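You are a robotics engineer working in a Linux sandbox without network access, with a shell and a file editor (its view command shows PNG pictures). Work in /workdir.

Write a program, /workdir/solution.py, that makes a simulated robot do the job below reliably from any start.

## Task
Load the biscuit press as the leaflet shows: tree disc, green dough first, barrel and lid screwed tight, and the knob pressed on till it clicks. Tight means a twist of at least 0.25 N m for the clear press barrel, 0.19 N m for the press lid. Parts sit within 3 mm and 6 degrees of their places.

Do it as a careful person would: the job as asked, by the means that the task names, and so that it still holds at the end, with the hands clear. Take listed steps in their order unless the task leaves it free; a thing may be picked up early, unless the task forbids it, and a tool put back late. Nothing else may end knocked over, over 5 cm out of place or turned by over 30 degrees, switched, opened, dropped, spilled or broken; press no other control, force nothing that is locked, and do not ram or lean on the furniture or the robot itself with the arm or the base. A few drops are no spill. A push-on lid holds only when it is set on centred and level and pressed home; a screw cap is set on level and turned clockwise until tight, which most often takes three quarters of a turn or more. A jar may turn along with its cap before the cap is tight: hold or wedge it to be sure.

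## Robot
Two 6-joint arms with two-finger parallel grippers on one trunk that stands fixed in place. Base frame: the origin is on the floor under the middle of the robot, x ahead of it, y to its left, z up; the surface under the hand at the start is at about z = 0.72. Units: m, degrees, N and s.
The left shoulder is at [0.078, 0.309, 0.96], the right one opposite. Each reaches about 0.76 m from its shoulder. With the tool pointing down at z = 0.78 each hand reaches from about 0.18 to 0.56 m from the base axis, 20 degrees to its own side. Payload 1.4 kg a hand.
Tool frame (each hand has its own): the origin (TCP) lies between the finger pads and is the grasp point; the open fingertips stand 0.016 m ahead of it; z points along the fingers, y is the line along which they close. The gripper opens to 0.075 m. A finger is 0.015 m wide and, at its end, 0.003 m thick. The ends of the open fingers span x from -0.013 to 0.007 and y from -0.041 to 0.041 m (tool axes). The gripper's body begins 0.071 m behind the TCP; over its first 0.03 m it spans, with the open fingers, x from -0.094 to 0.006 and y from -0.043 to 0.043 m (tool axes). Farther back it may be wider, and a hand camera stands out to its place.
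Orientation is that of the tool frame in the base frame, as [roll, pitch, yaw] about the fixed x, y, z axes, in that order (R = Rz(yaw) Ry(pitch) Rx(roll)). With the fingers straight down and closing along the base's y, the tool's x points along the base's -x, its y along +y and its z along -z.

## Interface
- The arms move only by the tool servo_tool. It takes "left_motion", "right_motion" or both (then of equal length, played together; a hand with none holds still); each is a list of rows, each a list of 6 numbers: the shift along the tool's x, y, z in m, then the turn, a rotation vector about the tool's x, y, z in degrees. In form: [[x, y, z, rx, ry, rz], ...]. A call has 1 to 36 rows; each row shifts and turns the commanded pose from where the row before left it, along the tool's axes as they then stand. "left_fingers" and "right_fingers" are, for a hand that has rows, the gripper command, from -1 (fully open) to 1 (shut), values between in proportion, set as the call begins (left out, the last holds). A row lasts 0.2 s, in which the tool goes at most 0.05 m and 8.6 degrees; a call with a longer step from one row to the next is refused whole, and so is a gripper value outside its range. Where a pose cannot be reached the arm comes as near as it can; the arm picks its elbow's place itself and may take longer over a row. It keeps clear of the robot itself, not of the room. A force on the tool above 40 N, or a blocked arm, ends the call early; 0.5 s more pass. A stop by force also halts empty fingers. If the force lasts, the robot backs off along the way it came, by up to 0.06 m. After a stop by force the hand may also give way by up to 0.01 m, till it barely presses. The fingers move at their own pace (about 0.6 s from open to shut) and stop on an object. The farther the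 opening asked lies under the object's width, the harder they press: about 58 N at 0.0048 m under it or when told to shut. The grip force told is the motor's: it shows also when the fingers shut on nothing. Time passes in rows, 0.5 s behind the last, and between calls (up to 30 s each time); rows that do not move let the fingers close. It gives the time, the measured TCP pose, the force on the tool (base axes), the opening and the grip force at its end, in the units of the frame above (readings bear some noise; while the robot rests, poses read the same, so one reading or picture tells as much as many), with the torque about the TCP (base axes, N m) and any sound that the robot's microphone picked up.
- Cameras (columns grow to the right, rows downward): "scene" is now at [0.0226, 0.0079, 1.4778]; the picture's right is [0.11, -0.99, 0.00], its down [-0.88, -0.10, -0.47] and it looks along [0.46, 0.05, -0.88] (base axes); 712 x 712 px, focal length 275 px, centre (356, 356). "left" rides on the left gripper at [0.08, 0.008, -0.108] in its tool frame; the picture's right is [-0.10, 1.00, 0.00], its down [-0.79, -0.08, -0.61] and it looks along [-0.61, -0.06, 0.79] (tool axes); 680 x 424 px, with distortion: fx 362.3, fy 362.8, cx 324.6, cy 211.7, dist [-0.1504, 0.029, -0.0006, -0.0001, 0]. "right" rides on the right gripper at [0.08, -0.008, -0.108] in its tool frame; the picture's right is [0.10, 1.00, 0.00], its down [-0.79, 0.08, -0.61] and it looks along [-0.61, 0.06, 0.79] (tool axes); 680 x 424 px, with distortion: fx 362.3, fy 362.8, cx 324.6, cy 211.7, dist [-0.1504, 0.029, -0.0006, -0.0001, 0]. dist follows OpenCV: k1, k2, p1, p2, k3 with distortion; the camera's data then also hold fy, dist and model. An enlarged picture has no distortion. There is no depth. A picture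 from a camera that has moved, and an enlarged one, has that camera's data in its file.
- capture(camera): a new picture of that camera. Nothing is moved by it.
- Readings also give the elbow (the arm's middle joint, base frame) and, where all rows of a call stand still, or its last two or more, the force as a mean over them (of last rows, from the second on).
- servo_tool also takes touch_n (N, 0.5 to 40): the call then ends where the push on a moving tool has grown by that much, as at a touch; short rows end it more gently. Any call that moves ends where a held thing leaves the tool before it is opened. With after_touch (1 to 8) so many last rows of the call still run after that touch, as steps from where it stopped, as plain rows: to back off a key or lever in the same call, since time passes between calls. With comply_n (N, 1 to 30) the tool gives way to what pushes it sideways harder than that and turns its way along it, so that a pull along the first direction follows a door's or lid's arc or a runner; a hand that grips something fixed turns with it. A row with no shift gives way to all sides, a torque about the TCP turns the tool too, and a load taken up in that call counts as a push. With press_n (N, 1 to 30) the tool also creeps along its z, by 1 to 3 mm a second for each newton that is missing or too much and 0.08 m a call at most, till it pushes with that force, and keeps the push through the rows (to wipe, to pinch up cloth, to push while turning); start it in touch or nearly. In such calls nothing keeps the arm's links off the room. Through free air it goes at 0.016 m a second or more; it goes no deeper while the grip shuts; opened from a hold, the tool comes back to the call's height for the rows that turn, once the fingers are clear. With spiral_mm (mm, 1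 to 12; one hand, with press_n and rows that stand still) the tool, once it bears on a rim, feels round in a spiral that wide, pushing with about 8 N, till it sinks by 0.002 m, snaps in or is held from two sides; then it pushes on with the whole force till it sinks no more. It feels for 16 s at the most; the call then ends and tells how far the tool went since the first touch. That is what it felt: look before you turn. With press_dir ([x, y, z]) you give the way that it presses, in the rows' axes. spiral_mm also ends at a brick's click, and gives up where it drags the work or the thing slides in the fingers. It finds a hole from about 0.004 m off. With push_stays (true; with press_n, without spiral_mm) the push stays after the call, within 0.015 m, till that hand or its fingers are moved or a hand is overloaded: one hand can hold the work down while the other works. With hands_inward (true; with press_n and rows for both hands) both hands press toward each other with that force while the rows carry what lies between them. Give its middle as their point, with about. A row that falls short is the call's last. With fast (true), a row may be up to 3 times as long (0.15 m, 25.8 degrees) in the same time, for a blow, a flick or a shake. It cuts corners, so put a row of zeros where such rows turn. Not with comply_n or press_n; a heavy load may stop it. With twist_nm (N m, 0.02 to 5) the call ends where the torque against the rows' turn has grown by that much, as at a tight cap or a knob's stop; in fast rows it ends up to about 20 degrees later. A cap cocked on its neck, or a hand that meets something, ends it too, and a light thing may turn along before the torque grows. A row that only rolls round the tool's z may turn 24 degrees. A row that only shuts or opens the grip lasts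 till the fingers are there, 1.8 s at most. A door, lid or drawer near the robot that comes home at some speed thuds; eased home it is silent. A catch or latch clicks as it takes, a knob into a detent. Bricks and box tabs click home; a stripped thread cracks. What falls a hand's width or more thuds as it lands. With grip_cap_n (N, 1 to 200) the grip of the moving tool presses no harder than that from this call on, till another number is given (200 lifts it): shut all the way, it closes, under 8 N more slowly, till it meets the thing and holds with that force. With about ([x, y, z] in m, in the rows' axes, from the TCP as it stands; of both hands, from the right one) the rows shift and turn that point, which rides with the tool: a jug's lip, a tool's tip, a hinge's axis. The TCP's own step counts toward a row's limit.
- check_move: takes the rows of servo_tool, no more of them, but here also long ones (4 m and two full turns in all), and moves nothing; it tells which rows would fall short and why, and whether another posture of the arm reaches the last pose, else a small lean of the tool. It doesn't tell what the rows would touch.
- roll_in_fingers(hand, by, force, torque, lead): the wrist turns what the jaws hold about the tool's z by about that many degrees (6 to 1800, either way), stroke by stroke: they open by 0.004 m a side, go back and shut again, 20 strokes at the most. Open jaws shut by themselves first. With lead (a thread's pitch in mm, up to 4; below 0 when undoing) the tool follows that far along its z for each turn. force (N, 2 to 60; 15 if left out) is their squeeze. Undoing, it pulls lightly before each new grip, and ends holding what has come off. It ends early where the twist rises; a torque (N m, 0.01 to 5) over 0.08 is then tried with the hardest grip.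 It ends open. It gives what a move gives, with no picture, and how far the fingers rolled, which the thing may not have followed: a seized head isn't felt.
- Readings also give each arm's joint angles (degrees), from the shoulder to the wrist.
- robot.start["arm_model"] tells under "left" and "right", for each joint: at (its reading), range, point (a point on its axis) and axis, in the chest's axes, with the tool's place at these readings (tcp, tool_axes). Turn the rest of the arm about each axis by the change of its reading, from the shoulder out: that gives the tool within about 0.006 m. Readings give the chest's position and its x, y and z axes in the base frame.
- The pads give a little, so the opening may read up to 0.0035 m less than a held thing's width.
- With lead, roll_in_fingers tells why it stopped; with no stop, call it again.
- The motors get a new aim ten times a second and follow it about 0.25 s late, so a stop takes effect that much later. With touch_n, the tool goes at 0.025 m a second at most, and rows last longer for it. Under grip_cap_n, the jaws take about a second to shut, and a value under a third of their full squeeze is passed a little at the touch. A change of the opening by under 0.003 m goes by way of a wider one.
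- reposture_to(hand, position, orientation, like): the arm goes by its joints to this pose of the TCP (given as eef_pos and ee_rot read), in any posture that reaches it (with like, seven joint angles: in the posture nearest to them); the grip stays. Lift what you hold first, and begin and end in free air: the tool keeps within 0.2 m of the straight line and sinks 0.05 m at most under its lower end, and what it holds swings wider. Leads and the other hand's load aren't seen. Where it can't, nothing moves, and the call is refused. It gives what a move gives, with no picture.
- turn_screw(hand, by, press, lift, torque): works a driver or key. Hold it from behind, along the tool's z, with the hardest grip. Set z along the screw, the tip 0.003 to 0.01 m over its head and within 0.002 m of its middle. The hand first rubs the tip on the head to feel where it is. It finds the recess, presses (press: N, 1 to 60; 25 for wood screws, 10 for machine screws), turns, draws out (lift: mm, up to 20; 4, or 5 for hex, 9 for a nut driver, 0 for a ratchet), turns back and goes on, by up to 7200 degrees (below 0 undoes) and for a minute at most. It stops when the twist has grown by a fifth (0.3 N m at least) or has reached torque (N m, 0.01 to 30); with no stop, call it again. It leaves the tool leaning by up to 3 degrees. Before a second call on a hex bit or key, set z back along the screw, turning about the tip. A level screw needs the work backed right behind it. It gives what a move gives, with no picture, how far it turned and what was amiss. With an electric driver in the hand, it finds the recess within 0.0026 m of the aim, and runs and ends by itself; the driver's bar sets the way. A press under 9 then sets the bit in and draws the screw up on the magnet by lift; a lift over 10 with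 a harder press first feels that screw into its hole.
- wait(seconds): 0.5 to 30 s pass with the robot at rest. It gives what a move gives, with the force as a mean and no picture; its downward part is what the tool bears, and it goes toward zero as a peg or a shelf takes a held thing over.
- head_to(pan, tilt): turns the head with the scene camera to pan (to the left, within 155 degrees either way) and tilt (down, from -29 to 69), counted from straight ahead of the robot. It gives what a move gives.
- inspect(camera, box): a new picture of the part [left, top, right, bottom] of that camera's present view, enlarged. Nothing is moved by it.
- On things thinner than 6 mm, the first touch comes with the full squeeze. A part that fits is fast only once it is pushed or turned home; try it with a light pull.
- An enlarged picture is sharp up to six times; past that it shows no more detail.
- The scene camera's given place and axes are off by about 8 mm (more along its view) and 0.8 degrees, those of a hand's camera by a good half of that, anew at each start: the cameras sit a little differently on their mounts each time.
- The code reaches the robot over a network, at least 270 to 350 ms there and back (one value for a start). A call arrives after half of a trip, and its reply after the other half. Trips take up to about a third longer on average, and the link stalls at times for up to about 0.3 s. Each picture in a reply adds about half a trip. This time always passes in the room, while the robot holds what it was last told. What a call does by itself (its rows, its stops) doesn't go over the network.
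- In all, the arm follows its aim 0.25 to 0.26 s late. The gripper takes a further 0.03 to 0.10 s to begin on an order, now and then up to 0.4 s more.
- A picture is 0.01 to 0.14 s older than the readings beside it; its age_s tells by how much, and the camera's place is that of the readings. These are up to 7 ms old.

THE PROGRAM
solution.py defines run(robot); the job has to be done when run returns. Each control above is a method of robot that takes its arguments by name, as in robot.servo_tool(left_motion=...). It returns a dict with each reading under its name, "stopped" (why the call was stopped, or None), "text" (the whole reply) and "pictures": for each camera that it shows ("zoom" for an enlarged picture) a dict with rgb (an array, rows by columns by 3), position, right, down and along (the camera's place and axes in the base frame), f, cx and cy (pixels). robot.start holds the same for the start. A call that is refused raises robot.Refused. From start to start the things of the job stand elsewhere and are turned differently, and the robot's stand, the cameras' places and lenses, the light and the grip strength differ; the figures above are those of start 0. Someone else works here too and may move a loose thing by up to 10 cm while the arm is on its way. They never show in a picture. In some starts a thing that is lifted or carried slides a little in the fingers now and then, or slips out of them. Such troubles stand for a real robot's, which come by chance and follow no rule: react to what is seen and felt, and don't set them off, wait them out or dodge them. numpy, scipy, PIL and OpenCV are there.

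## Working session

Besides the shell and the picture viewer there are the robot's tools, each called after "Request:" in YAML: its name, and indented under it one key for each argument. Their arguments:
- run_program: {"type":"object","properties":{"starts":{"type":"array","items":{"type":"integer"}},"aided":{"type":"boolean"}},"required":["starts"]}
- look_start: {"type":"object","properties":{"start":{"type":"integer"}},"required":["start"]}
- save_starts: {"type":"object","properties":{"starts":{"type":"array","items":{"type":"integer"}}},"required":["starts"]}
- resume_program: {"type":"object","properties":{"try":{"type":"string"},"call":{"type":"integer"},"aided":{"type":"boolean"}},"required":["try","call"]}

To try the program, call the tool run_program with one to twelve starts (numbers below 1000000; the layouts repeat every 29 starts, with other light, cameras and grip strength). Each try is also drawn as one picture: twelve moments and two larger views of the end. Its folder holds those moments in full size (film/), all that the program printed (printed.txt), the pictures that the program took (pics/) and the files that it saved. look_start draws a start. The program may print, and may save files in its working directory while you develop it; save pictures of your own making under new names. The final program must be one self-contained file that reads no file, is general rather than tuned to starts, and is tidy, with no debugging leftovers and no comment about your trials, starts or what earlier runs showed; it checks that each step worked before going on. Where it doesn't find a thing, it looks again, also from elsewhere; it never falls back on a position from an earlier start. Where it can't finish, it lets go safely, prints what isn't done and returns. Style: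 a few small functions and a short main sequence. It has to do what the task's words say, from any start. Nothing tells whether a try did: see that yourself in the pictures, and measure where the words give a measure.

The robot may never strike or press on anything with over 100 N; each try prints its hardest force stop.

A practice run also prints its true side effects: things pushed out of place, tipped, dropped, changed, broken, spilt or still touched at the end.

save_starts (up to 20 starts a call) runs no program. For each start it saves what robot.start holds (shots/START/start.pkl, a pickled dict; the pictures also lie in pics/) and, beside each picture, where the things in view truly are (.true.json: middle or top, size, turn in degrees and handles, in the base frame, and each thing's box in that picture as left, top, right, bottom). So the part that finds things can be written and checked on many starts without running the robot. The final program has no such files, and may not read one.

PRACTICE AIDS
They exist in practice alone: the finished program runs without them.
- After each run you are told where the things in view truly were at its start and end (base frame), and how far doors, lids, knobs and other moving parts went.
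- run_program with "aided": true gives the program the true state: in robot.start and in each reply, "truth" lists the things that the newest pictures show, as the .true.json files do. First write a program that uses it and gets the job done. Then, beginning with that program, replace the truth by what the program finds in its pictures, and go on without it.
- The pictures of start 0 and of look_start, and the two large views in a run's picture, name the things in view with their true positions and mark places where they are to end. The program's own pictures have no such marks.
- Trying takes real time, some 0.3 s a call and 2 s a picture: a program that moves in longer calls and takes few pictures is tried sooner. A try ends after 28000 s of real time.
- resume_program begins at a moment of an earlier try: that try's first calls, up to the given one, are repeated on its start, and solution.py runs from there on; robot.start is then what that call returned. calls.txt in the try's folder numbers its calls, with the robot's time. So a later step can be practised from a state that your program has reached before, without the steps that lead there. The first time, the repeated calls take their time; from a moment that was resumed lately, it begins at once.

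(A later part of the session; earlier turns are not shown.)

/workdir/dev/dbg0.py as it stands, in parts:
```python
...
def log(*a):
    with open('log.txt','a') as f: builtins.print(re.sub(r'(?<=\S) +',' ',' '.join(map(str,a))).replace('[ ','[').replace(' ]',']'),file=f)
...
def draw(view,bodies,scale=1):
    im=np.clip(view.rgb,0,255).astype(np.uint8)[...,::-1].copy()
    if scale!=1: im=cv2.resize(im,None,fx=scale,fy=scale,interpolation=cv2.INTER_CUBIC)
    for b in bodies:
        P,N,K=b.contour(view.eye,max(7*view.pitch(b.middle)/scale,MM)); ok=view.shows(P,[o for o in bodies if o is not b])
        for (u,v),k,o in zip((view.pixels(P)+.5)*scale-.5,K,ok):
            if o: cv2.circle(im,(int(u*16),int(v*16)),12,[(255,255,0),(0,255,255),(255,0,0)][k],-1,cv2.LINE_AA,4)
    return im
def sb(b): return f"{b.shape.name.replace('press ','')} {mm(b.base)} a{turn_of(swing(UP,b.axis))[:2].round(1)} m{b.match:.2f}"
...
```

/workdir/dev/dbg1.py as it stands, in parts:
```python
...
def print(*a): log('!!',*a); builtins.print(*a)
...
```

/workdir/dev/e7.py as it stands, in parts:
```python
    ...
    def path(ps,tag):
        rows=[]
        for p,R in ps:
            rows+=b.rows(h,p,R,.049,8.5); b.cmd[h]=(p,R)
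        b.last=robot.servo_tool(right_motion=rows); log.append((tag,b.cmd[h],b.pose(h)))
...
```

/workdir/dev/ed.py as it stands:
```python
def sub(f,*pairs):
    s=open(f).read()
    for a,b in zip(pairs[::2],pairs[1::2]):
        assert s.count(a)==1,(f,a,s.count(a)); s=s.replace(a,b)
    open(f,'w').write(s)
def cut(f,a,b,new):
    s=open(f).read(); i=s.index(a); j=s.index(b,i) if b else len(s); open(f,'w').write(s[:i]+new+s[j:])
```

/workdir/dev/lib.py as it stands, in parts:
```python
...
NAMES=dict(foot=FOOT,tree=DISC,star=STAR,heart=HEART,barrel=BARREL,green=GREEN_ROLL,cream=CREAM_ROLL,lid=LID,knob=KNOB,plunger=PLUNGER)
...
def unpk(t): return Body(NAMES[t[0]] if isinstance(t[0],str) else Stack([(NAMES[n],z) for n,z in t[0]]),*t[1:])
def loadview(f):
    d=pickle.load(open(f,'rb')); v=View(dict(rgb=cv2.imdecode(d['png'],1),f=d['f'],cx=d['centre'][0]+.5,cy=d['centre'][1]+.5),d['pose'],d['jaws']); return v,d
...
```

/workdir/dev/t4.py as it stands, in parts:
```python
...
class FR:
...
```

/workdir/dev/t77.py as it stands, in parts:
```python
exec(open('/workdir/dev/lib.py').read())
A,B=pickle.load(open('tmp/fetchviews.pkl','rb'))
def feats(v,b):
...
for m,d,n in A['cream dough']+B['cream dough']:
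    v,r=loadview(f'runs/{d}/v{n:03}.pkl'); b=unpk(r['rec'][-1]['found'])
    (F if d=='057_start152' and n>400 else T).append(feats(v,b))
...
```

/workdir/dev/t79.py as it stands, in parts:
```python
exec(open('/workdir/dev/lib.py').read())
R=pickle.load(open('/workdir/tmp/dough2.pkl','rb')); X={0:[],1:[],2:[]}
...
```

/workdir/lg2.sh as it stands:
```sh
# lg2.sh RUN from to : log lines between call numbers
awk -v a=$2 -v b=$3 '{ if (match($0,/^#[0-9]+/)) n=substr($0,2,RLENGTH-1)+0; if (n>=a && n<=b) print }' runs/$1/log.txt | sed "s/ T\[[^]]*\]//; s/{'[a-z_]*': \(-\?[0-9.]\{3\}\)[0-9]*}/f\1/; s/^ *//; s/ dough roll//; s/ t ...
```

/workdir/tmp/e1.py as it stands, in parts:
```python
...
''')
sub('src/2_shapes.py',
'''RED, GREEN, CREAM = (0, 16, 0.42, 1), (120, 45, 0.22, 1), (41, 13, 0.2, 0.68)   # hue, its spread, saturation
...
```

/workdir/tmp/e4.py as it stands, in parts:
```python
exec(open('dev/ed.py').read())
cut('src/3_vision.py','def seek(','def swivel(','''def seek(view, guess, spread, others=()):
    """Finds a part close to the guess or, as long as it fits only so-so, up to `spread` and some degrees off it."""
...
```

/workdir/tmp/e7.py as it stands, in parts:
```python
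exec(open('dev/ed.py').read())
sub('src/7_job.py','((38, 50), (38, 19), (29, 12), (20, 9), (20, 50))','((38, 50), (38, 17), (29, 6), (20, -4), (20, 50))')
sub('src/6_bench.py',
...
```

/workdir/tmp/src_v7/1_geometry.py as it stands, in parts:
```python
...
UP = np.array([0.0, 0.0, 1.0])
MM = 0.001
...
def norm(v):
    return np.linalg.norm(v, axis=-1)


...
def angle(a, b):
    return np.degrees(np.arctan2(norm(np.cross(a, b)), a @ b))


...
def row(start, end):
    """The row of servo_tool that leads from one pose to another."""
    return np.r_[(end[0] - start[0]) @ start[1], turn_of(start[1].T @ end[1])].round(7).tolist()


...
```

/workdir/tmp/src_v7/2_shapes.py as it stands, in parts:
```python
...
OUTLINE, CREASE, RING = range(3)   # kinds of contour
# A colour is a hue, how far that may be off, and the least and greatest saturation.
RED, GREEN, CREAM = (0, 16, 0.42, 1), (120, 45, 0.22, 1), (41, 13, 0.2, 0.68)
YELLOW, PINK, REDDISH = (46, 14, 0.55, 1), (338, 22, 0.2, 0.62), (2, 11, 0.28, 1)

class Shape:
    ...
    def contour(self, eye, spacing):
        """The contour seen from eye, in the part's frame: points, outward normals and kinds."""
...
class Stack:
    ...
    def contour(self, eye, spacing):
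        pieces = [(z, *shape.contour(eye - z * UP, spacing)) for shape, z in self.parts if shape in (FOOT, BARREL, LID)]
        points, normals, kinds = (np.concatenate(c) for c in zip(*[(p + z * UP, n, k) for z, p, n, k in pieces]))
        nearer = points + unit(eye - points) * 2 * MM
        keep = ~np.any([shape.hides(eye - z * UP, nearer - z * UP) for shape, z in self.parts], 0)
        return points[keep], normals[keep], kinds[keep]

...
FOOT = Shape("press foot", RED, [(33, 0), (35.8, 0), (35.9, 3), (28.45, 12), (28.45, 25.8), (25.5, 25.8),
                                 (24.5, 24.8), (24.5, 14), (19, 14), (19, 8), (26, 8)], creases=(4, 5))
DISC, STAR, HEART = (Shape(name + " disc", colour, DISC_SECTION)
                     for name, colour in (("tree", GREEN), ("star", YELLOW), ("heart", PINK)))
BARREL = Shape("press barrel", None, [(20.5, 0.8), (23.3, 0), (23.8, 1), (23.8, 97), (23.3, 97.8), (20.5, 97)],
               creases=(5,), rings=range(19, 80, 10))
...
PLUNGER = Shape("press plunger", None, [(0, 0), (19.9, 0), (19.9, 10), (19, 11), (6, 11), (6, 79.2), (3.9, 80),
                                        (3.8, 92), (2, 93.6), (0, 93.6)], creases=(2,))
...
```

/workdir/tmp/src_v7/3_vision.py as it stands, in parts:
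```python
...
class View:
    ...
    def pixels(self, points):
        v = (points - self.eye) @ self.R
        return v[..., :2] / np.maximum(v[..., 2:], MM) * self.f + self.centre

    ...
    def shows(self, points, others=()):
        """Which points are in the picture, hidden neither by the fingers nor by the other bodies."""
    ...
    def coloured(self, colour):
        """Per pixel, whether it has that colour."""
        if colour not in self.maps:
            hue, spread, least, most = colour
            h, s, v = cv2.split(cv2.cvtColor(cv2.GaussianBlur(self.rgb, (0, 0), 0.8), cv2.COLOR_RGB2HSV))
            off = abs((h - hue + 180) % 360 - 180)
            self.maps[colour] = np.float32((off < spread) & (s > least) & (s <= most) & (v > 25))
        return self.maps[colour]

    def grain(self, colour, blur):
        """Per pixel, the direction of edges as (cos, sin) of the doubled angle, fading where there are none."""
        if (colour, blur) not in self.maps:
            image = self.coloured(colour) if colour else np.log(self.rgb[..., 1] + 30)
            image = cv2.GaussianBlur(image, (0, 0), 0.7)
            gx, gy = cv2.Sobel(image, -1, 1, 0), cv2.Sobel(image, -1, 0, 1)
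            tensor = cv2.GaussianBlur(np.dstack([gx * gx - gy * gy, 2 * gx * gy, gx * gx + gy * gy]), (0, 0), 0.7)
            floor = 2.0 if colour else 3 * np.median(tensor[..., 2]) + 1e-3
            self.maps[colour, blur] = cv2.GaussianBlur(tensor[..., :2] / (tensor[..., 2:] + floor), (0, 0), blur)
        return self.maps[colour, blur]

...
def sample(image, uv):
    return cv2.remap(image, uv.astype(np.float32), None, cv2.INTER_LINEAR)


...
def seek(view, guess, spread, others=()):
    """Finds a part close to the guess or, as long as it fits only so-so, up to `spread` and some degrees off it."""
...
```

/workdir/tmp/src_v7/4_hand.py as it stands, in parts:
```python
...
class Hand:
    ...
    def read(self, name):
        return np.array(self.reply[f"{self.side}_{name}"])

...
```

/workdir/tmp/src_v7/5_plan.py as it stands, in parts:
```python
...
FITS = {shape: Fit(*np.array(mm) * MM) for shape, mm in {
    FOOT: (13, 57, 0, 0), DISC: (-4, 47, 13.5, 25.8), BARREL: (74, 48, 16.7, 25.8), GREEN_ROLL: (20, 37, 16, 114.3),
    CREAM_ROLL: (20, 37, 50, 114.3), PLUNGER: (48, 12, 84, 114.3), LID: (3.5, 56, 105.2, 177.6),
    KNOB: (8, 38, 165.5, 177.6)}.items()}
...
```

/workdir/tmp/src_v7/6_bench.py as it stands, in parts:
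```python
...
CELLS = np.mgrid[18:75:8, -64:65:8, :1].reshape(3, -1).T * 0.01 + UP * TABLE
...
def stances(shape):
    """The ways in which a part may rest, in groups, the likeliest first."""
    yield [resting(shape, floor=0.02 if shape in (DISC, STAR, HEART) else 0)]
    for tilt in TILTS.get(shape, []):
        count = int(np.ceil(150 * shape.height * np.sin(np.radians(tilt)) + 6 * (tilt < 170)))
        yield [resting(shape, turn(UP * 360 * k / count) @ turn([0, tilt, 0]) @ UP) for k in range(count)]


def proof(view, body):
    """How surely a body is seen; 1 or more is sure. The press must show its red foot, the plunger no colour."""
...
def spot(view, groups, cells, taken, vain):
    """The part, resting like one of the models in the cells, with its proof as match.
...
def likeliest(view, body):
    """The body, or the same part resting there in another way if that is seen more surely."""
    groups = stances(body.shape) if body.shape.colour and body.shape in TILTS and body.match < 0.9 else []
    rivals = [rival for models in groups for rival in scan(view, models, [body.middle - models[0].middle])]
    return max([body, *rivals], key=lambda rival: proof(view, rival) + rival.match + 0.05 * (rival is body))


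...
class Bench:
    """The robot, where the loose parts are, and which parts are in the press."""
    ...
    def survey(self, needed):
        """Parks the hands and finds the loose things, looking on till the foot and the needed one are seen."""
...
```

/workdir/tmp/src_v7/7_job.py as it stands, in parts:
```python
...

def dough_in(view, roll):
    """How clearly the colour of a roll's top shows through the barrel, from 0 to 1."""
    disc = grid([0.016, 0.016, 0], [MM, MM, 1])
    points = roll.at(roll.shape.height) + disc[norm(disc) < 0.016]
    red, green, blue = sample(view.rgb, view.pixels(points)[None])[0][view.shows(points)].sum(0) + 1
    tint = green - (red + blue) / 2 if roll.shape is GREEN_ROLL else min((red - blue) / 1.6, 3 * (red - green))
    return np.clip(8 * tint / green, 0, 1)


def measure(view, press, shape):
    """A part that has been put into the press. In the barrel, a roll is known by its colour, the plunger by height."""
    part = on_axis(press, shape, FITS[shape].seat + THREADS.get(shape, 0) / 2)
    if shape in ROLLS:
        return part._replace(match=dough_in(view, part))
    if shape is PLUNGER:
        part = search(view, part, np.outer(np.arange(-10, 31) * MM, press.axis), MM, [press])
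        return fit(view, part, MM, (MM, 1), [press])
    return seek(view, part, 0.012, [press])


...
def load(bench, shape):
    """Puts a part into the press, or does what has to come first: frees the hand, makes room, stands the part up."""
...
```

```bash
cd /workdir && cat > tmp/e.py <<'E'
exec(open('dev/ed.py').read())
cut('src/7_job.py','def dough_in(','def measure(','''def dough_in(view, roll):
    """How clearly the colour of a roll in the barrel stands out along its top edge; 1 or more is very clearly."""
    points, normals, kinds = roll.contour(view.eye, MM)
    top = (kinds == OUTLINE) & ((points - roll.middle) @ roll.axis > 0.012) & view.shows(points)
    steps = np.arange(2, 6)[:, None, None] * MM * normals
    inner, outer = (sample(view.rgb, view.pixels(points + side * steps)).mean(0) + 10 for side in (-1, 1))
    tint = np.log(inner / outer) @ ((-5, 10, -5) if roll.shape is GREEN_ROLL else (7, 0, -7))
    return np.median(np.r_[tint[top], 0])


''')
E
cat dev/ed.py; python3 tmp/e.py; grep -n -A14 'def dough_in' src/7_job.py
cat > dev/t80.py <<'E'
# first surveys on all stored first panoramas
exec(open('/workdir/dev/t4.py').read().split("if __name")[0])
Bench.park=lambda *a:None
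D=[d for d in pickle.load(open('tmp/firsts.pkl','rb')) if d[0] not in(1,132)]
if len(sys.argv)>2: D=[d for d in D if str(d[0]) in sys.argv[2].split(',')]
X=[]
for k,f,T in D[int(sys.argv[1])::2]:
    v,_=loadview(f); b=Bench(FR(k%29)); b.views=lambda:[v]; t0=time.time(); b.survey(FOOT); P=b.parts; o=''; row=[]
    for n,s in NAMES.items():
        bad=s in P and n in T and norm(P[s].middle-unpk(T[n]).middle)>.013
        row.append(0 if s not in P else -1 if bad else P[s].match)
        if row[-1]<1.12 or P[s].axis[2]<.99: o+=f' {n}{row[-1]:.2f}'+(f't{angle(P[s].axis,UP):.0f}' if s in P else '')
    X.append(row+[time.time()-t0,len(b.fixed)])
    if o or len(sys.argv)>2: print(k,o,np.round(X[-1],2) if len(sys.argv)>2 else '',flush=True)
print(list(NAMES)); print(np.percentile(X,[0,10,50,100],0).round(2))
E
(python3 dev/t80.py 0 > tmp/o0.txt & python3 dev/t80.py 1 > tmp/o1.txt; wait; cat tmp/o0.txt tmp/o1.txt)
```

```text
def sub(f,*pairs):
    s=open(f).read()
    for a,b in zip(pairs[::2],pairs[1::2]):
        assert s.count(a)==1,(f,a,s.count(a)); s=s.replace(a,b)
    open(f,'w').write(s)
def cut(f,a,b,new):
    s=open(f).read(); i=s.index(a); j=s.index(b,i) if b else len(s); open(f,'w').write(s[:i]+new+s[j:])
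263:def dough_in(view, roll):
264-    """How clearly the colour of a roll in the barrel stands out along its top edge; 1 or more is very clearly."""
265-    points, normals, kinds = roll.contour(view.eye, MM)
266-    top = (kinds == OUTLINE) & ((points - roll.middle) @ roll.axis > 0.012) & view.shows(points)
267-    steps = np.arange(2, 6)[:, None, None] * MM * normals
268-    inner, outer = (sample(view.rgb, view.pixels(points + side * steps)).mean(0) + 10 for side in (-1, 1))
269-    tint = np.log(inner / outer) @ ((-5, 10, -5) if roll.shape is GREEN_ROLL else (7, 0, -7))
270-    return np.median(np.r_[tint[top], 0])
271-
272-
273-def measure(view, press, shape):
274-    """A part that has been put into the press. In the barrel, a roll is known by its colour, the plunger by height."""
275-    part = on_axis(press, shape, FITS[shape].seat + THREADS.get(shape, 0) / 2)
276-    if shape in ROLLS:
277-        return part._replace(match=dough_in(view, part))
0  green1.12t21 
9  cream1.08t0 
17  plunger1.08t0 
62  tree-1.00t0 cream0.00 
64  tree1.07t0 
158  green1.22t13 
['foot', 'tree', 'star', 'heart', 'barrel', 'green', 'cream', 'lid', 'knob', 'plunger']
[[ 1.27 -1.    1.36  1.26  1.23  1.12  0.    1.29  1.24  1.08  4.29 29.  ]
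 [ 1.35  1.18  1.48  1.37  1.38  1.21  1.25  1.36  1.33  1.39  4.72 30.5 ]
 [ 1.44  1.27  1.5   1.44  1.51  1.3   1.4   1.43  1.4   1.51  5.22 43.5 ]
 [ 1.62  1.42  1.51  1.49  1.74  1.42  1.56  1.45  1.44  1.62 12.31 53.  ]]
2  tree1.12t0 
4  barrel-1.00t0 
16  barrel0.00 cream0.00 
31  tree1.09t0 
58  green1.12t20 
60  tree1.11t0 
66  lid0.00 
71  green1.26t14 
87  green1.29t21 lid0.00 
96  cream0.00 
100  green1.26t13 
120  tree1.11t0 
145  green1.12t20 
147  cream0.00 lid0.00 knob0.00 
149  lid0.00 
182  lid0.00 
['foot', 'tree', 'star', 'heart', 'barrel', 'green', 'cream', 'lid', 'knob', 'plunger']
[[ 1.34  1.09  1.36  1.33 -1.    1.12  0.    0.    0.    1.2   4.22 25.  ]
 [ 1.37  1.14  1.48  1.39  1.36  1.19  1.26  0.53  1.34  1.37  4.57 28.2 ]
 [ 1.46  1.26  1.5   1.45  1.53  1.31  1.43  1.43  1.39  1.55  5.39 39.  ]
 [ 1.6   1.45  1.51  1.49  1.78  1.4   1.59  1.45  1.45  1.69 45.17 53.  ]]
```

```bash
cd /workdir && cat > tmp/e.py <<'E'
exec(open('dev/ed.py').read())
sub('src/2_shapes.py','''RED, GREEN, CREAM = (0, 16, 0.42, 1), (120, 45, 0.22, 1), (41, 13, 0.2, 0.68)
YELLOW, PINK, REDDISH = (46, 14, 0.55, 1), (338, 22, 0.2, 0.62), (2, 11, 0.28, 1)''','''RED, GREEN, CREAM = (343, 30, 0.28, 1), (125, 50, 0.22, 1), (52, 26, 0.12, 0.62)
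YELLOW, PINK, REDDISH = (48, 16, 0.55, 1), (336, 24, 0.2, 0.62), (2, 11, 0.28, 1)''')
sub('src/3_vision.py','''        """Per pixel, whether it has that colour."""''','''        """Per pixel, how much it has that colour, from 0 to 1."""''',
'''np.float32((off < spread) & (s > least) & (s <= most) & (v > 25))''','''np.clip(0.5 + 7 * (s - least), 0, 1) * ((off < spread) & (s <= most) & (v > 25))''')
E
python3 tmp/e.py; (python3 dev/t80.py 0 > tmp/o0.txt & python3 dev/t80.py 1 > tmp/o1.txt; wait; cat tmp/o0.txt tmp/o1.txt)
```

```text
0  green1.12t21 
9  cream1.08t0 
17  plunger1.08t0 
62  tree-1.00t0 
64  tree1.07t0 
158  green1.22t13 
['foot', 'tree', 'star', 'heart', 'barrel', 'green', 'cream', 'lid', 'knob', 'plunger']
[[ 1.27 -1.    1.36  1.26  1.23  1.12  1.08  1.29  1.24  1.08  4.87 29.  ]
 [ 1.35  1.18  1.48  1.37  1.38  1.21  1.27  1.36  1.33  1.39  5.13 30.5 ]
 [ 1.44  1.27  1.5   1.44  1.51  1.3   1.4   1.43  1.4   1.51  5.79 43.5 ]
 [ 1.62  1.42  1.51  1.49  1.74  1.42  1.56  1.45  1.44  1.62  7.62 53.  ]]
2  tree1.12t0 
4  barrel-1.00t0 
16  barrel0.00 
31  tree1.09t0 
58  green1.12t20 
60  tree1.11t0 
66  lid-1.00t0 
71  green1.25t14 
87  green1.29t21 
100  green1.26t13 
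120  tree1.11t0 
145  green1.12t20 
147  cream1.02t0 lid-1.00t0 knob-1.00t0 
149  lid-1.00t0 
['foot', 'tree', 'star', 'heart', 'barrel', 'green', 'cream', 'lid', 'knob', 'plunger']
[[ 1.34  1.09  1.36  1.33 -1.    1.12  1.02 -1.   -1.    1.2   4.65 25.  ]
 [ 1.37  1.14  1.48  1.39  1.36  1.19  1.3   1.34  1.34  1.37  5.04 27.  ]
 [ 1.46  1.26  1.5   1.45  1.53  1.31  1.44  1.43  1.39  1.55  6.2  39.  ]
 [ 1.6   1.45  1.51  1.49  1.78  1.4   1.59  1.45  1.45  1.69 44.87 53.  ]]
```

```bash
cd /workdir && cat > dev/t81.py <<'E'
exec(open('/workdir/dev/t4.py').read().split("if __name")[0])
Bench.park=lambda *a:None
ims=[]
for k,f,T in pickle.load(open('tmp/firsts.pkl','rb')):
    if str(k) not in sys.argv[1:]: continue
    v,_=loadview(f); b=Bench(FR(k%29)); b.views=lambda:[v]; b.survey(FOOT); P=b.parts
    for n,s in NAMES.items():
        t=unpk(T[n])
        if s not in P or norm(P[s].middle-t.middle)>.013 or P[s].match<1.1:
            print(k,n,sb(P[s]) if s in P else None,sb(t),norm(v.pixels(P[s].middle)-v.pixels(t.middle)) if s in P else '')
            u,w=v.pixels(t.middle).astype(int); im=draw(v,[P[s]] if s in P else [],3)[max(w-60,0)*3:,max(u-60,0)*3:][:360,:360]; ims.append(cv2.resize(im,(340,340)))
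while len(ims)%4: ims.append(ims[0]*0)
cv2.imwrite('tmp/m.png',np.vstack([np.hstack(ims[i:i+4]) for i in range(0,len(ims),4)]))
E
python3 dev/t81.py 4 16 62 66 147 149 9 64 17
```

```text
4 barrel barrel [428.8 -30.1 720. ] a[0. 0.] m1.06 barrel [415.4 -28.5 720. ] a[0. 0.] m0.65 12.944135638516897
9 cream cream dough roll [697.5 139.2 720. ] a[0. 0.] m1.08 cream dough roll [697.4 139.1 720. ] a[0. 0.] m0.79 0.08225390308200684
16 barrel None barrel [338.3 222.9 719. ] a[ 0.9 -0.1] m0.63 
17 plunger plunger [ 584.7 -119.4  720. ] a[0. 0.] m1.08 plunger [ 596.8 -122.1  720. ] a[0. 0.] m1.21 9.682484654281835
62 tree tree disc [664.1  63.4 740. ] a[0. 0.] m1.04 tree disc [674.2  64.4 728.5] a[-1.   2.3] m1.00 0.1683389788323177
64 tree tree disc [328.5 105.1 740. ] a[0. 0.] m1.07 tree disc [328.5 105.1 740. ] a[0. 0.] m1.07 0.01693932651902812
66 lid lid [ 676.5 -336.9  720. ] a[0. 0.] m1.42 lid [ 658.6 -327.7  740.9] a[-0.8 -1.5] m0.96 0.03526478440444275
147 cream cream dough roll [724.5 -70.2 720. ] a[0. 0.] m1.02 cream dough roll [717.8 -69.6 727.1] a[-0.  -0.2] m0.91 0.027843068945090775
147 lid lid [ 545.  -168.8  720. ] a[0. 0.] m1.42 lid [ 530.1 -163.8  741.7] a[ 0.5 -1. ] m0.96 0.014015966983852568
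147 knob plunger knob [ 642.  -195.4  720. ] a[0. 0.] m1.33 plunger knob [ 630.  -191.5  734.8] a[ 0.3 -0.7] m0.87 0.025952334672041916
149 lid lid [ 463.8 -438.3  720. ] a[0. 0.] m1.42 lid [ 457.3 -431.9  731.2] a[-0.9 -0.5] m0.97 0.0028533606843984473
```

View /workdir/tmp/m.png

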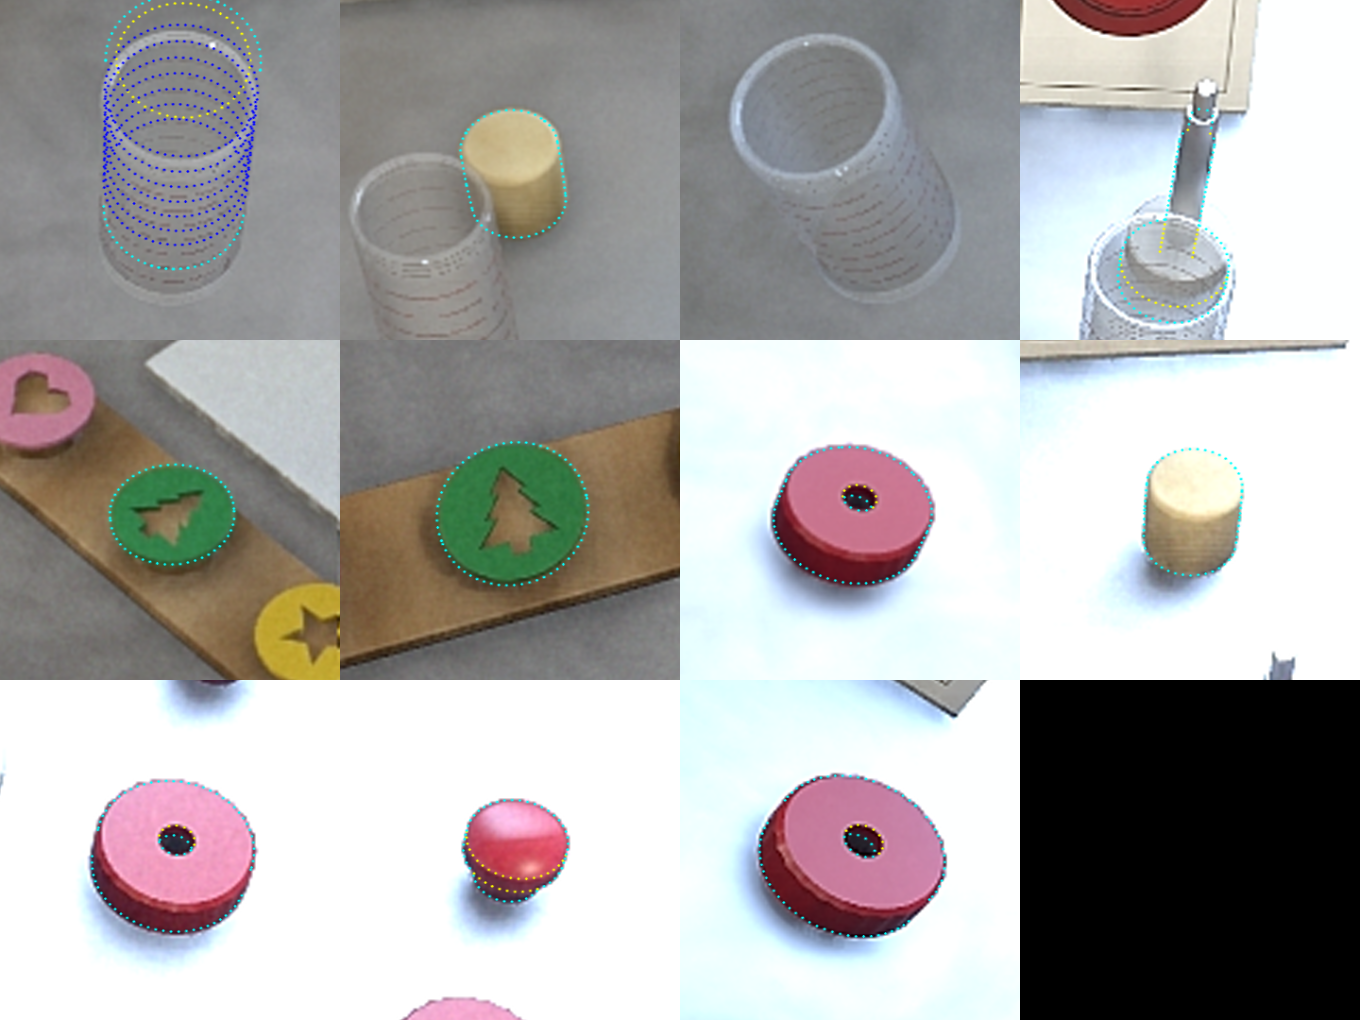

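```bash
cd /workdir && cat > dev/t82.py <<'E'
# false positives: best proof of parts that are already in the press, on late surveys and extra views
exec(open('/workdir/dev/t4.py').read().split("if __name")[0])
import re
J=[]
for d in sorted(glob.glob('runs/046*')+glob.glob('runs/057*')):
    L=re.findall(r'survey@(\d+)(.*)',open(d+'/log.txt').read())
    L=[int(a) for a,b in L if 'plunger' not in b and 'cream' not in b and 'lid' in b]
    if L: J.append((d,L[0],L[0],(DISC,BARREL,GREEN_ROLL,CREAM_ROLL,PLUNGER)))
J=J[::3]
J+=[('runs/057_start152',n,397,(DISC,BARREL,GREEN_ROLL,CREAM_ROLL)) for n in (374,382,387,392,397,485,490)if os.path.exists(f'runs/057_start152/v{n}.pkl')]
J+=[('runs/057_start149',n,478,(DISC,BARREL,GREEN_ROLL,CREAM_ROLL,PLUNGER)) for n in (459,464,469)]
only=sys.argv[2].split(',') if len(sys.argv)>2 else list(NAMES)
for d,n,m,loaded in J[int(sys.argv[1])::2]:
    v,_=loadview(f'{d}/v{n:03}.pkl'); _,r=loadview(f'{d}/v{m:03}.pkl'); b=Bench(FR(0))
    for x in r['rec']: body=unpk(x['found']); b.parts[body.shape]=body
    for s in loaded: b.loaded[s]=FITS[s].seat
    o=''
    for nm,s in NAMES.items():
        if s is FOOT or nm not in only: continue
        taken=[b.press if x.shape is FOOT else x for x in b.parts.values()]
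        o+=f' {nm}'+'/'.join(f'{spot(v,[g],CELLS,taken,[]).match*100:.0f}' for g in list(stances(s))[:1 if s.colour is None else None])
    print(d[5:],n,o,flush=True)
E
sh lg2.sh 057_start152 440 500 | grep -v '^#'; (time python3 dev/t82.py 0 > tmp/o0.txt & python3 dev/t82.py 1 > tmp/o1.txt; wait; cat tmp/o0.txt tmp/o1.txt)
```

```text
view1@451
view2@454
view3@459
view4@464
view5@469
view6@474
survey@474 plunger153 lid144 knob124 star149 heart146 foot155
see@478 foot [417.4 -161.1 719.1] a[0.2 0.2] m0.62 d [-0.2 -0.1 0.3]
see@478 press [417.4 -161. 719.] a[0.3 0.4] m0.53 d [-0.1 0.1 -0.1]
drift [39.3 2.7 -1.2] -> [39. 2.7 -1.] offs [0. -0. -0. -3.5 0.6 3.8]
see@479 press [417.9 -160.9 719.6] a[0.4 0.3] m0.64 d [0.5 0.1 0.5]
DOUGH 0.0
!! the cream is not seen in its place
view1@489
view2@492
view3@497
survey@497 plunger152 lid145 knob123 star148 heart145 foot153 cream101!![-27. 268.2 -51.1]
GRIP r 25 s55
== fetch cream
see@501 cream [409.7 122.6 714.1] a[-6.4 1.6] m0.56 d [-5.7 13.1 -4.9]
see@501 cream [409.6 125.2 710.8] a[-5.5 6.8] m0.51 d [-0.1 2.5 -3.3]
drift [39.4 2.4 -1.] -> [33.6 18. -9.2] offs [0. -0. -0. -3.5 0.6 3.8]
GRIP r 35 s52
046_start58 365  tree0/0 star0 heart0 barrel62 green0/0/0 cream0/44/46 lid0/0/0 knob0/0/0 plunger67
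046_start67 348  tree0/0 star0 heart0 barrel59 green0/0/0 cream0/52/30 lid0/0/0 knob0/0/0 plunger53
057_start157 356  tree0/0 star0 heart0 barrel70 green0/0/0 cream0/55/57 lid65/79/0 knob71/48/0 plunger103
057_start184 325  tree0/0 star0 heart0 barrel73 green0/0/0 cream0/32/33 lid71/78/80 knob65/42/0 plunger104
057_start152 382  tree0/0 star0 heart0 barrel77 green0/0/0 cream63/79/66 lid0/0/0 knob0/0/0 plunger87
057_start152 392  tree0/0 star0 heart0 barrel70 green0/0/0 cream46/62/48 lid0/0/0 knob0/0/0 plunger68
057_start149 459  tree0/0 star0 heart67 barrel67 green0/0/0 cream71/51/55 lid107/97/63 knob69/52/0 plunger70
057_start149 469  tree0/0 star0 heart106 barrel78 green0/0/0 cream0/0/35 lid138/110/82 knob70/52/0 plunger77
046_start63 331  tree0/0 star0 heart0 barrel64 green0/0/0 cream0/0/0 lid66/79/78 knob65/51/0 plunger94
046_start71 349  tree0/0 star0 heart0 barrel50 green0/0/0 cream0/0/37 lid70/47/73 knob69/51/0 plunger64
057_start163 374  tree0/0 star0 heart0 barrel72 green0/0/0 cream0/62/47 lid72/42/78 knob68/50/0 plunger77
057_start152 374  tree0/0 star0 heart0 barrel66 green0/0/0 cream0/0/0 lid59/74/73 knob0/0/0 plunger69
057_start152 387  tree0/0 star0 heart0 barrel60 green0/0/0 cream0/0/0 lid0/0/0 knob0/0/0 plunger79
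057_start152 397  tree0/0 star0 heart0 barrel64 green0/0/0 cream0/0/0 lid67/83/75 knob42/0/0 plunger56
057_start149 464  tree0/0 star0 heart0 barrel62 green0/0/0 cream68/0/69 lid0/0/0 knob0/0/0 plunger64
real	1m44.539s
user	1m44.614s
sys	0m0.726s
```

```bash
cd /workdir && cp -r src tmp/src_v8 && cat > tmp/e.py <<'E'
exec(open('dev/ed.py').read())
sub('src/3_vision.py','''            image = self.coloured(colour) if colour else np.log(self.rgb[..., 1] + 30)
            image = cv2.GaussianBlur(image, (0, 0), 0.7)
            gx, gy = cv2.Sobel(image, -1, 1, 0), cv2.Sobel(image, -1, 0, 1)
            tensor = cv2.GaussianBlur(np.dstack([gx * gx - gy * gy, 2 * gx * gy, gx * gx + gy * gy]), (0, 0), 0.7)
''','''            image = cv2.GaussianBlur(self.coloured(colour) if colour else np.log(self.rgb + 30), (0, 0), 0.7)
            gx, gy = np.atleast_3d(cv2.Sobel(image, -1, 1, 0), cv2.Sobel(image, -1, 0, 1))
            xx, yy, xy = (np.einsum("ijk,ijk->ij", a, b) / a.shape[2] for a, b in ((gx, gx), (gy, gy), (gx, gy)))
            tensor = cv2.GaussianBlur(np.dstack([xx - yy, 2 * xy, xx + yy]), (0, 0), 0.7)
''')
E
python3 tmp/e.py; sed -i 's/(374,382,387,392,397,485,490)/(382,387,397,459,497)/' dev/t82.py; sed -i 's/norm(P\[s\].middle-unpk(T\[n\]).middle)>.013/norm(v.pixels(P[s].middle)-v.pixels(unpk(T[n]).middle))>6/' dev/t80.py; (python3 dev/t80.py 0 > tmp/o0.txt & python3 dev/t80.py 1 > tmp/o1.txt; wait; cat tmp/o0.txt tmp/o1.txt);  (python3 dev/t82.py 0 > tmp/o0.txt & python3 dev/t82.py 1 > tmp/o1.txt; wait; cat tmp/o0.txt tmp/o1.txt)
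```

```text
0  green1.15t21 
17  plunger-1.00t0 
158  green1.33t13 
['foot', 'tree', 'star', 'heart', 'barrel', 'green', 'cream', 'lid', 'knob', 'plunger']
[[ 1.27  1.37  1.45  1.44  1.23  1.15  1.19  1.29  1.28 -1.    4.39 29.  ]
 [ 1.35  1.4   1.47  1.46  1.38  1.36  1.4   1.37  1.35  1.4   4.79 30.5 ]
 [ 1.44  1.44  1.49  1.49  1.51  1.42  1.52  1.44  1.4   1.51  5.62 43.5 ]
 [ 1.62  1.49  1.5   1.51  1.74  1.49  1.59  1.46  1.44  1.63  7.13 53.  ]]
58  green1.16t20 
71  green1.32t15 
87  green1.36t22 
100  green1.34t13 
145  green1.16t20 
['foot', 'tree', 'star', 'heart', 'barrel', 'green', 'cream', 'lid', 'knob', 'plunger']
[[ 1.34  1.4   1.46  1.43  1.27  1.16  1.25  1.32  1.3   1.21  4.52 25.  ]
 [ 1.37  1.42  1.47  1.46  1.37  1.35  1.47  1.4   1.36  1.43  4.76 27.  ]
 [ 1.46  1.43  1.49  1.49  1.53  1.43  1.52  1.44  1.4   1.56  5.49 39.  ]
 [ 1.6   1.48  1.5   1.51  1.77  1.49  1.61  1.46  1.47  1.69  7.43 53.  ]]
046_start58 365  tree0/0 star0 heart0 barrel61 green0/0/0 cream0/46/49 lid0/0/0 knob0/0/0 plunger68
046_start67 348  tree0/0 star0 heart0 barrel59 green0/0/0 cream0/54/31 lid0/0/0 knob0/0/0 plunger53
057_start157 356  tree0/0 star0 heart0 barrel70 green0/0/0 cream0/56/56 lid68/85/0 knob71/48/0 plunger103
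057_start184 325  tree0/0 star0 heart0 barrel73 green0/0/0 cream0/37/39 lid74/84/84 knob67/41/0 plunger104
057_start152 387  tree0/0 star0 heart0 barrel61 green0/0/0 cream0/0/0 lid0/0/0 knob0/0/0 plunger75
057_start152 459  tree0/0 star0 heart0 barrel65 green0/0/0 cream0/68/60 lid0/0/0 knob0/0/0 plunger83
057_start149 459  tree0/0 star0 heart65 barrel67 green0/0/0 cream72/57/63 lid106/97/70 knob71/51/0 plunger66
057_start149 469  tree0/0 star0 heart106 barrel69 green0/0/0 cream0/0/34 lid137/110/80 knob71/51/0 plunger77
046_start63 331  tree0/0 star0 heart0 barrel68 green0/0/0 cream0/0/0 lid69/84/81 knob67/49/0 plunger93
046_start71 349  tree0/0 star0 heart0 barrel58 green0/0/0 cream0/0/37 lid73/47/78 knob67/49/0 plunger65
057_start163 374  tree0/0 star0 heart0 barrel72 green0/0/0 cream0/62/50 lid75/45/83 knob66/51/0 plunger77
057_start152 382  tree0/0 star0 heart0 barrel65 green0/0/0 cream65/84/72 lid0/0/0 knob0/0/0 plunger86
057_start152 397  tree0/0 star0 heart0 barrel64 green0/0/0 cream0/0/0 lid69/88/78 knob39/0/0 plunger57
057_start152 497  tree0/0 star0 heart0 barrel66 green0/0/0 cream0/0/0 lid68/88/83 knob37/0/0 plunger58
057_start149 464  tree0/0 star0 heart0 barrel62 green0/0/0 cream71/0/72 lid0/0/0 knob0/0/0 plunger67
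```

```bash
cd /workdir && cat > dev/t83.py <<'E'
# re-run first sights with the current vision code
exec(open('/workdir/dev/lib.py').read())
A,B=pickle.load(open('tmp/fetchviews.pkl','rb'))
for k in list(A)[int(sys.argv[1])::2]:
    X=[]
    for m,d,n in A[k]:
        if not os.path.exists(f'runs/{d}/v{n:03}.pkl'): continue
        v,r=loadview(f'runs/{d}/v{n:03}.pkl'); x=r['rec'][0]
        if 'guess' not in x: continue
        old=unpk(r['rec'][-1]['found']); b=seek(v,likeliest(v,seek(v,unpk(x['guess']),x['args'])),.01)
        if norm(b.middle-old.middle)>.003 or abs(b.match-old.match)>.08: print('  diff',d,n,sb(old),'->',sb(b),flush=True)
        X.append((round(float(proof(v,b)),2),round(float(b.match),2),d.replace('_start',':'),n))
    print(k,len(X),sorted(X)[:9],flush=True)
E
(python3 dev/t83.py 0 > tmp/o0.txt & python3 dev/t83.py 1 > tmp/o1.txt; wait; cat tmp/o0.txt tmp/o1.txt)
```

```text
  diff 041_start1 45 lid [438.  367.2 731. ] a[-107.9 -139.6] m0.64 -> lid [438.1 367.2 731.3] a[ -70.1 -163.9] m0.76
  diff 042_start31 395 lid [ 545.7 -125.7  755.7] a[ 76.6 -14. ] m0.53 -> lid [ 564.4 -121.6  723. ] a[-0.4 -0.5] m0.91
lid 70 [(0.95, 0.63, '041:1', 22), (1.17, 0.76, '041:1', 45), (1.17, 0.81, '041:1', 192), (1.23, 0.78, '041:1', 70), (1.23, 0.8, '043:38', 479), (1.23, 0.88, '046:71', 356), (1.23, 0.91, '042:31', 395), (1.25, 0.79, '041:1', 119), (1.25, 0.8, '043:44', 159)]
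foot 112 [(1.33, 0.87, '047:91', 14), (1.35, 0.83, '048:103', 14), (1.36, 0.85, '057:185', 16), (1.36, 0.9, '045:33', 41), (1.37, 0.86, '056:155', 15), (1.38, 0.87, '049:118', 14), (1.38, 0.9, '046:58', 33), (1.39, 0.83, '046:66', 14), (1.39, 0.83, '056:150', 16)]
barrel 177 [(1.2, 0.47, '056:155', 456), (1.21, 0.64, '056:151', 286), (1.23, 0.51, '056:155', 422), (1.24, 0.49, '056:155', 495), (1.27, 0.49, '056:155', 254), (1.27, 0.55, '056:155', 191), (1.28, 0.59, '056:146', 155), (1.3, 0.58, '056:151', 103), (1.31, 0.59, '056:155', 389)]
  diff 057_start152 501 cream dough roll [409.6 125.2 710.8] a[-5.5  6.8] m0.51 -> cream dough roll [410.2 123.1 706.2] a[-18.9  15.1] m0.50
  diff 057_start152 581 cream dough roll [ 344.6 -309.5  739.6] a[-42.2 -12.4] m0.53 -> cream dough roll [ 345.8 -330.4  711.3] a[-19.9 -19.2] m0.40
  diff 057_start152 636 cream dough roll [ 349.3 -317.3  731.5] a[ 15.4 -33.3] m0.62 -> cream dough roll [ 322.8 -318.8  744.1] a[2.1 6.2] m0.77
  diff 057_start152 659 cream dough roll [ 346.2 -318.9  737.4] a[  9.1 -33.4] m0.64 -> cream dough roll [ 345.1 -330.4  735. ] a[-21.8 -24.3] m0.59
  diff 057_start152 701 cream dough roll [ 338.5 -319.1  750.8] a[  3.7 -30.5] m0.66 -> cream dough roll [ 343.  -328.7  738.5] a[-18.  -23.5] m0.61
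cream dough 87 [(0.81, 0.5, '057:152', 501), (0.82, 0.4, '057:152', 581), (1.01, 0.59, '057:152', 557), (1.21, 0.59, '057:152', 659), (1.31, 0.65, '057:152', 681), (1.33, 0.74, '046:64', 268), (1.34, 0.77, '057:152', 636), (1.34, 0.79, '057:152', 722), (1.35, 0.61, '057:152', 701)]
  diff 043_start38 262 plunger knob [510.1  87.7 746.1] a[10.9  5.2] m0.53 -> plunger knob [492.3  98.7 758.8] a[0.6 6.5] m0.52
plunger knob 62 [(0.67, 0.52, '043:38', 262), (1.08, 0.92, '041:1', 353), (1.15, 0.77, '043:38', 272), (1.24, 0.98, '057:154', 532), (1.33, 0.87, '041:1', 343), (1.34, 0.9, '043:44', 451), (1.35, 0.9, '043:44', 377), (1.37, 0.94, '043:44', 401), (1.39, 0.92, '042:0', 514)]
  diff 043_start35 58 tree disc [326.5  85.5 749.6] a[9.4 0.3] m0.50 -> tree disc [331.2  85.6 739.6] a[ 21.2 -21. ] m0.97
  diff 043_start44 79 tree disc [278.6 138.7 743.1] a[20.6  6.7] m0.66 -> tree disc [279.  134.  738.5] a[22.9  5.7] m1.00
  diff 043_start46 40 tree disc [369.1  87.5 742. ] a[22.5 -1.7] m0.68 -> tree disc [369.2  84.1 739.1] a[24.9 -1.8] m0.97
  diff 047_start91 39 tree disc [673.5  62.6 748.7] a[ 1.2 -0.8] m0.81 -> tree disc [666.   66.6 751.6] a[ 0.1 -2.7] m0.97
tree disc 102 [(1.35, 0.8, '045:36', 63), (1.36, 0.78, '048:101', 131), (1.4, 0.84, '048:97', 50), (1.4, 0.97, '043:35', 58), (1.41, 0.9, '045:38', 84), (1.41, 0.97, '049:62', 41), (1.42, 0.85, '047:95', 42), (1.42, 0.98, '046:62', 42), (1.42, 0.98, '057:149', 46)]
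green dough 65 [(1.05, 1.0, '049:132', 281), (1.3, 0.93, '042:30', 238), (1.34, 0.82, '042:0', 247), (1.35, 0.74, '057:157', 213), (1.37, 0.94, '046:59', 259), (1.38, 0.84, '042:18', 262), (1.38, 0.95, '046:71', 242), (1.38, 0.95, '057:180', 223), (1.39, 0.97, '043:41', 303)]
  diff 043_start35 265 plunger [ 342.3 -285.6  739.2] a[-69.9 -76.5] m0.72 -> plunger [ 342.7 -285.9  738.8] a[-67.7 -74.2] m0.87
  diff 045_start35 171 plunger [ 406.7 -302.9  741.5] a[85.1 50.4] m0.76 -> plunger [ 406.9 -303.6  742.6] a[86.5 51.7] m0.87
  diff 045_start36 151 plunger [ 572.9 -278.1  736.4] a[-21.8  98.5] m0.67 -> plunger [ 572.7 -278.3  736.5] a[-25.8  97.3] m0.88
  diff 045_start38 143 plunger [485.9 -40.9 742.7] a[72.8 74. ] m0.70 -> plunger [485.3 -40.3 741.9] a[70.6 72. ] m0.80
  diff 045_start41 180 plunger [ 364.8 -321.   744.2] a[100.4  17.7] m0.68 -> plunger [ 365.1 -320.6  741. ] a[98.6 17.2] m0.84
  diff 046_start60 418 plunger [ 323.4 -170.1  742.9] a[ 77.7 -70.7] m0.56 -> plunger [ 333.1 -156.7  733. ] a[ 75.4 -67.6] m0.56
plunger 100 [(1.02, 0.56, '046:60', 418), (1.21, 0.78, '043:36', 340), (1.22, 0.78, '045:36', 196), (1.27, 0.78, '045:36', 216), (1.29, 0.78, '045:36', 177), (1.3, 0.77, '045:33', 194), (1.36, 0.8, '045:38', 143), (1.36, 0.82, '045:33', 172), (1.36, 0.83, '043:41', 385)]
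```

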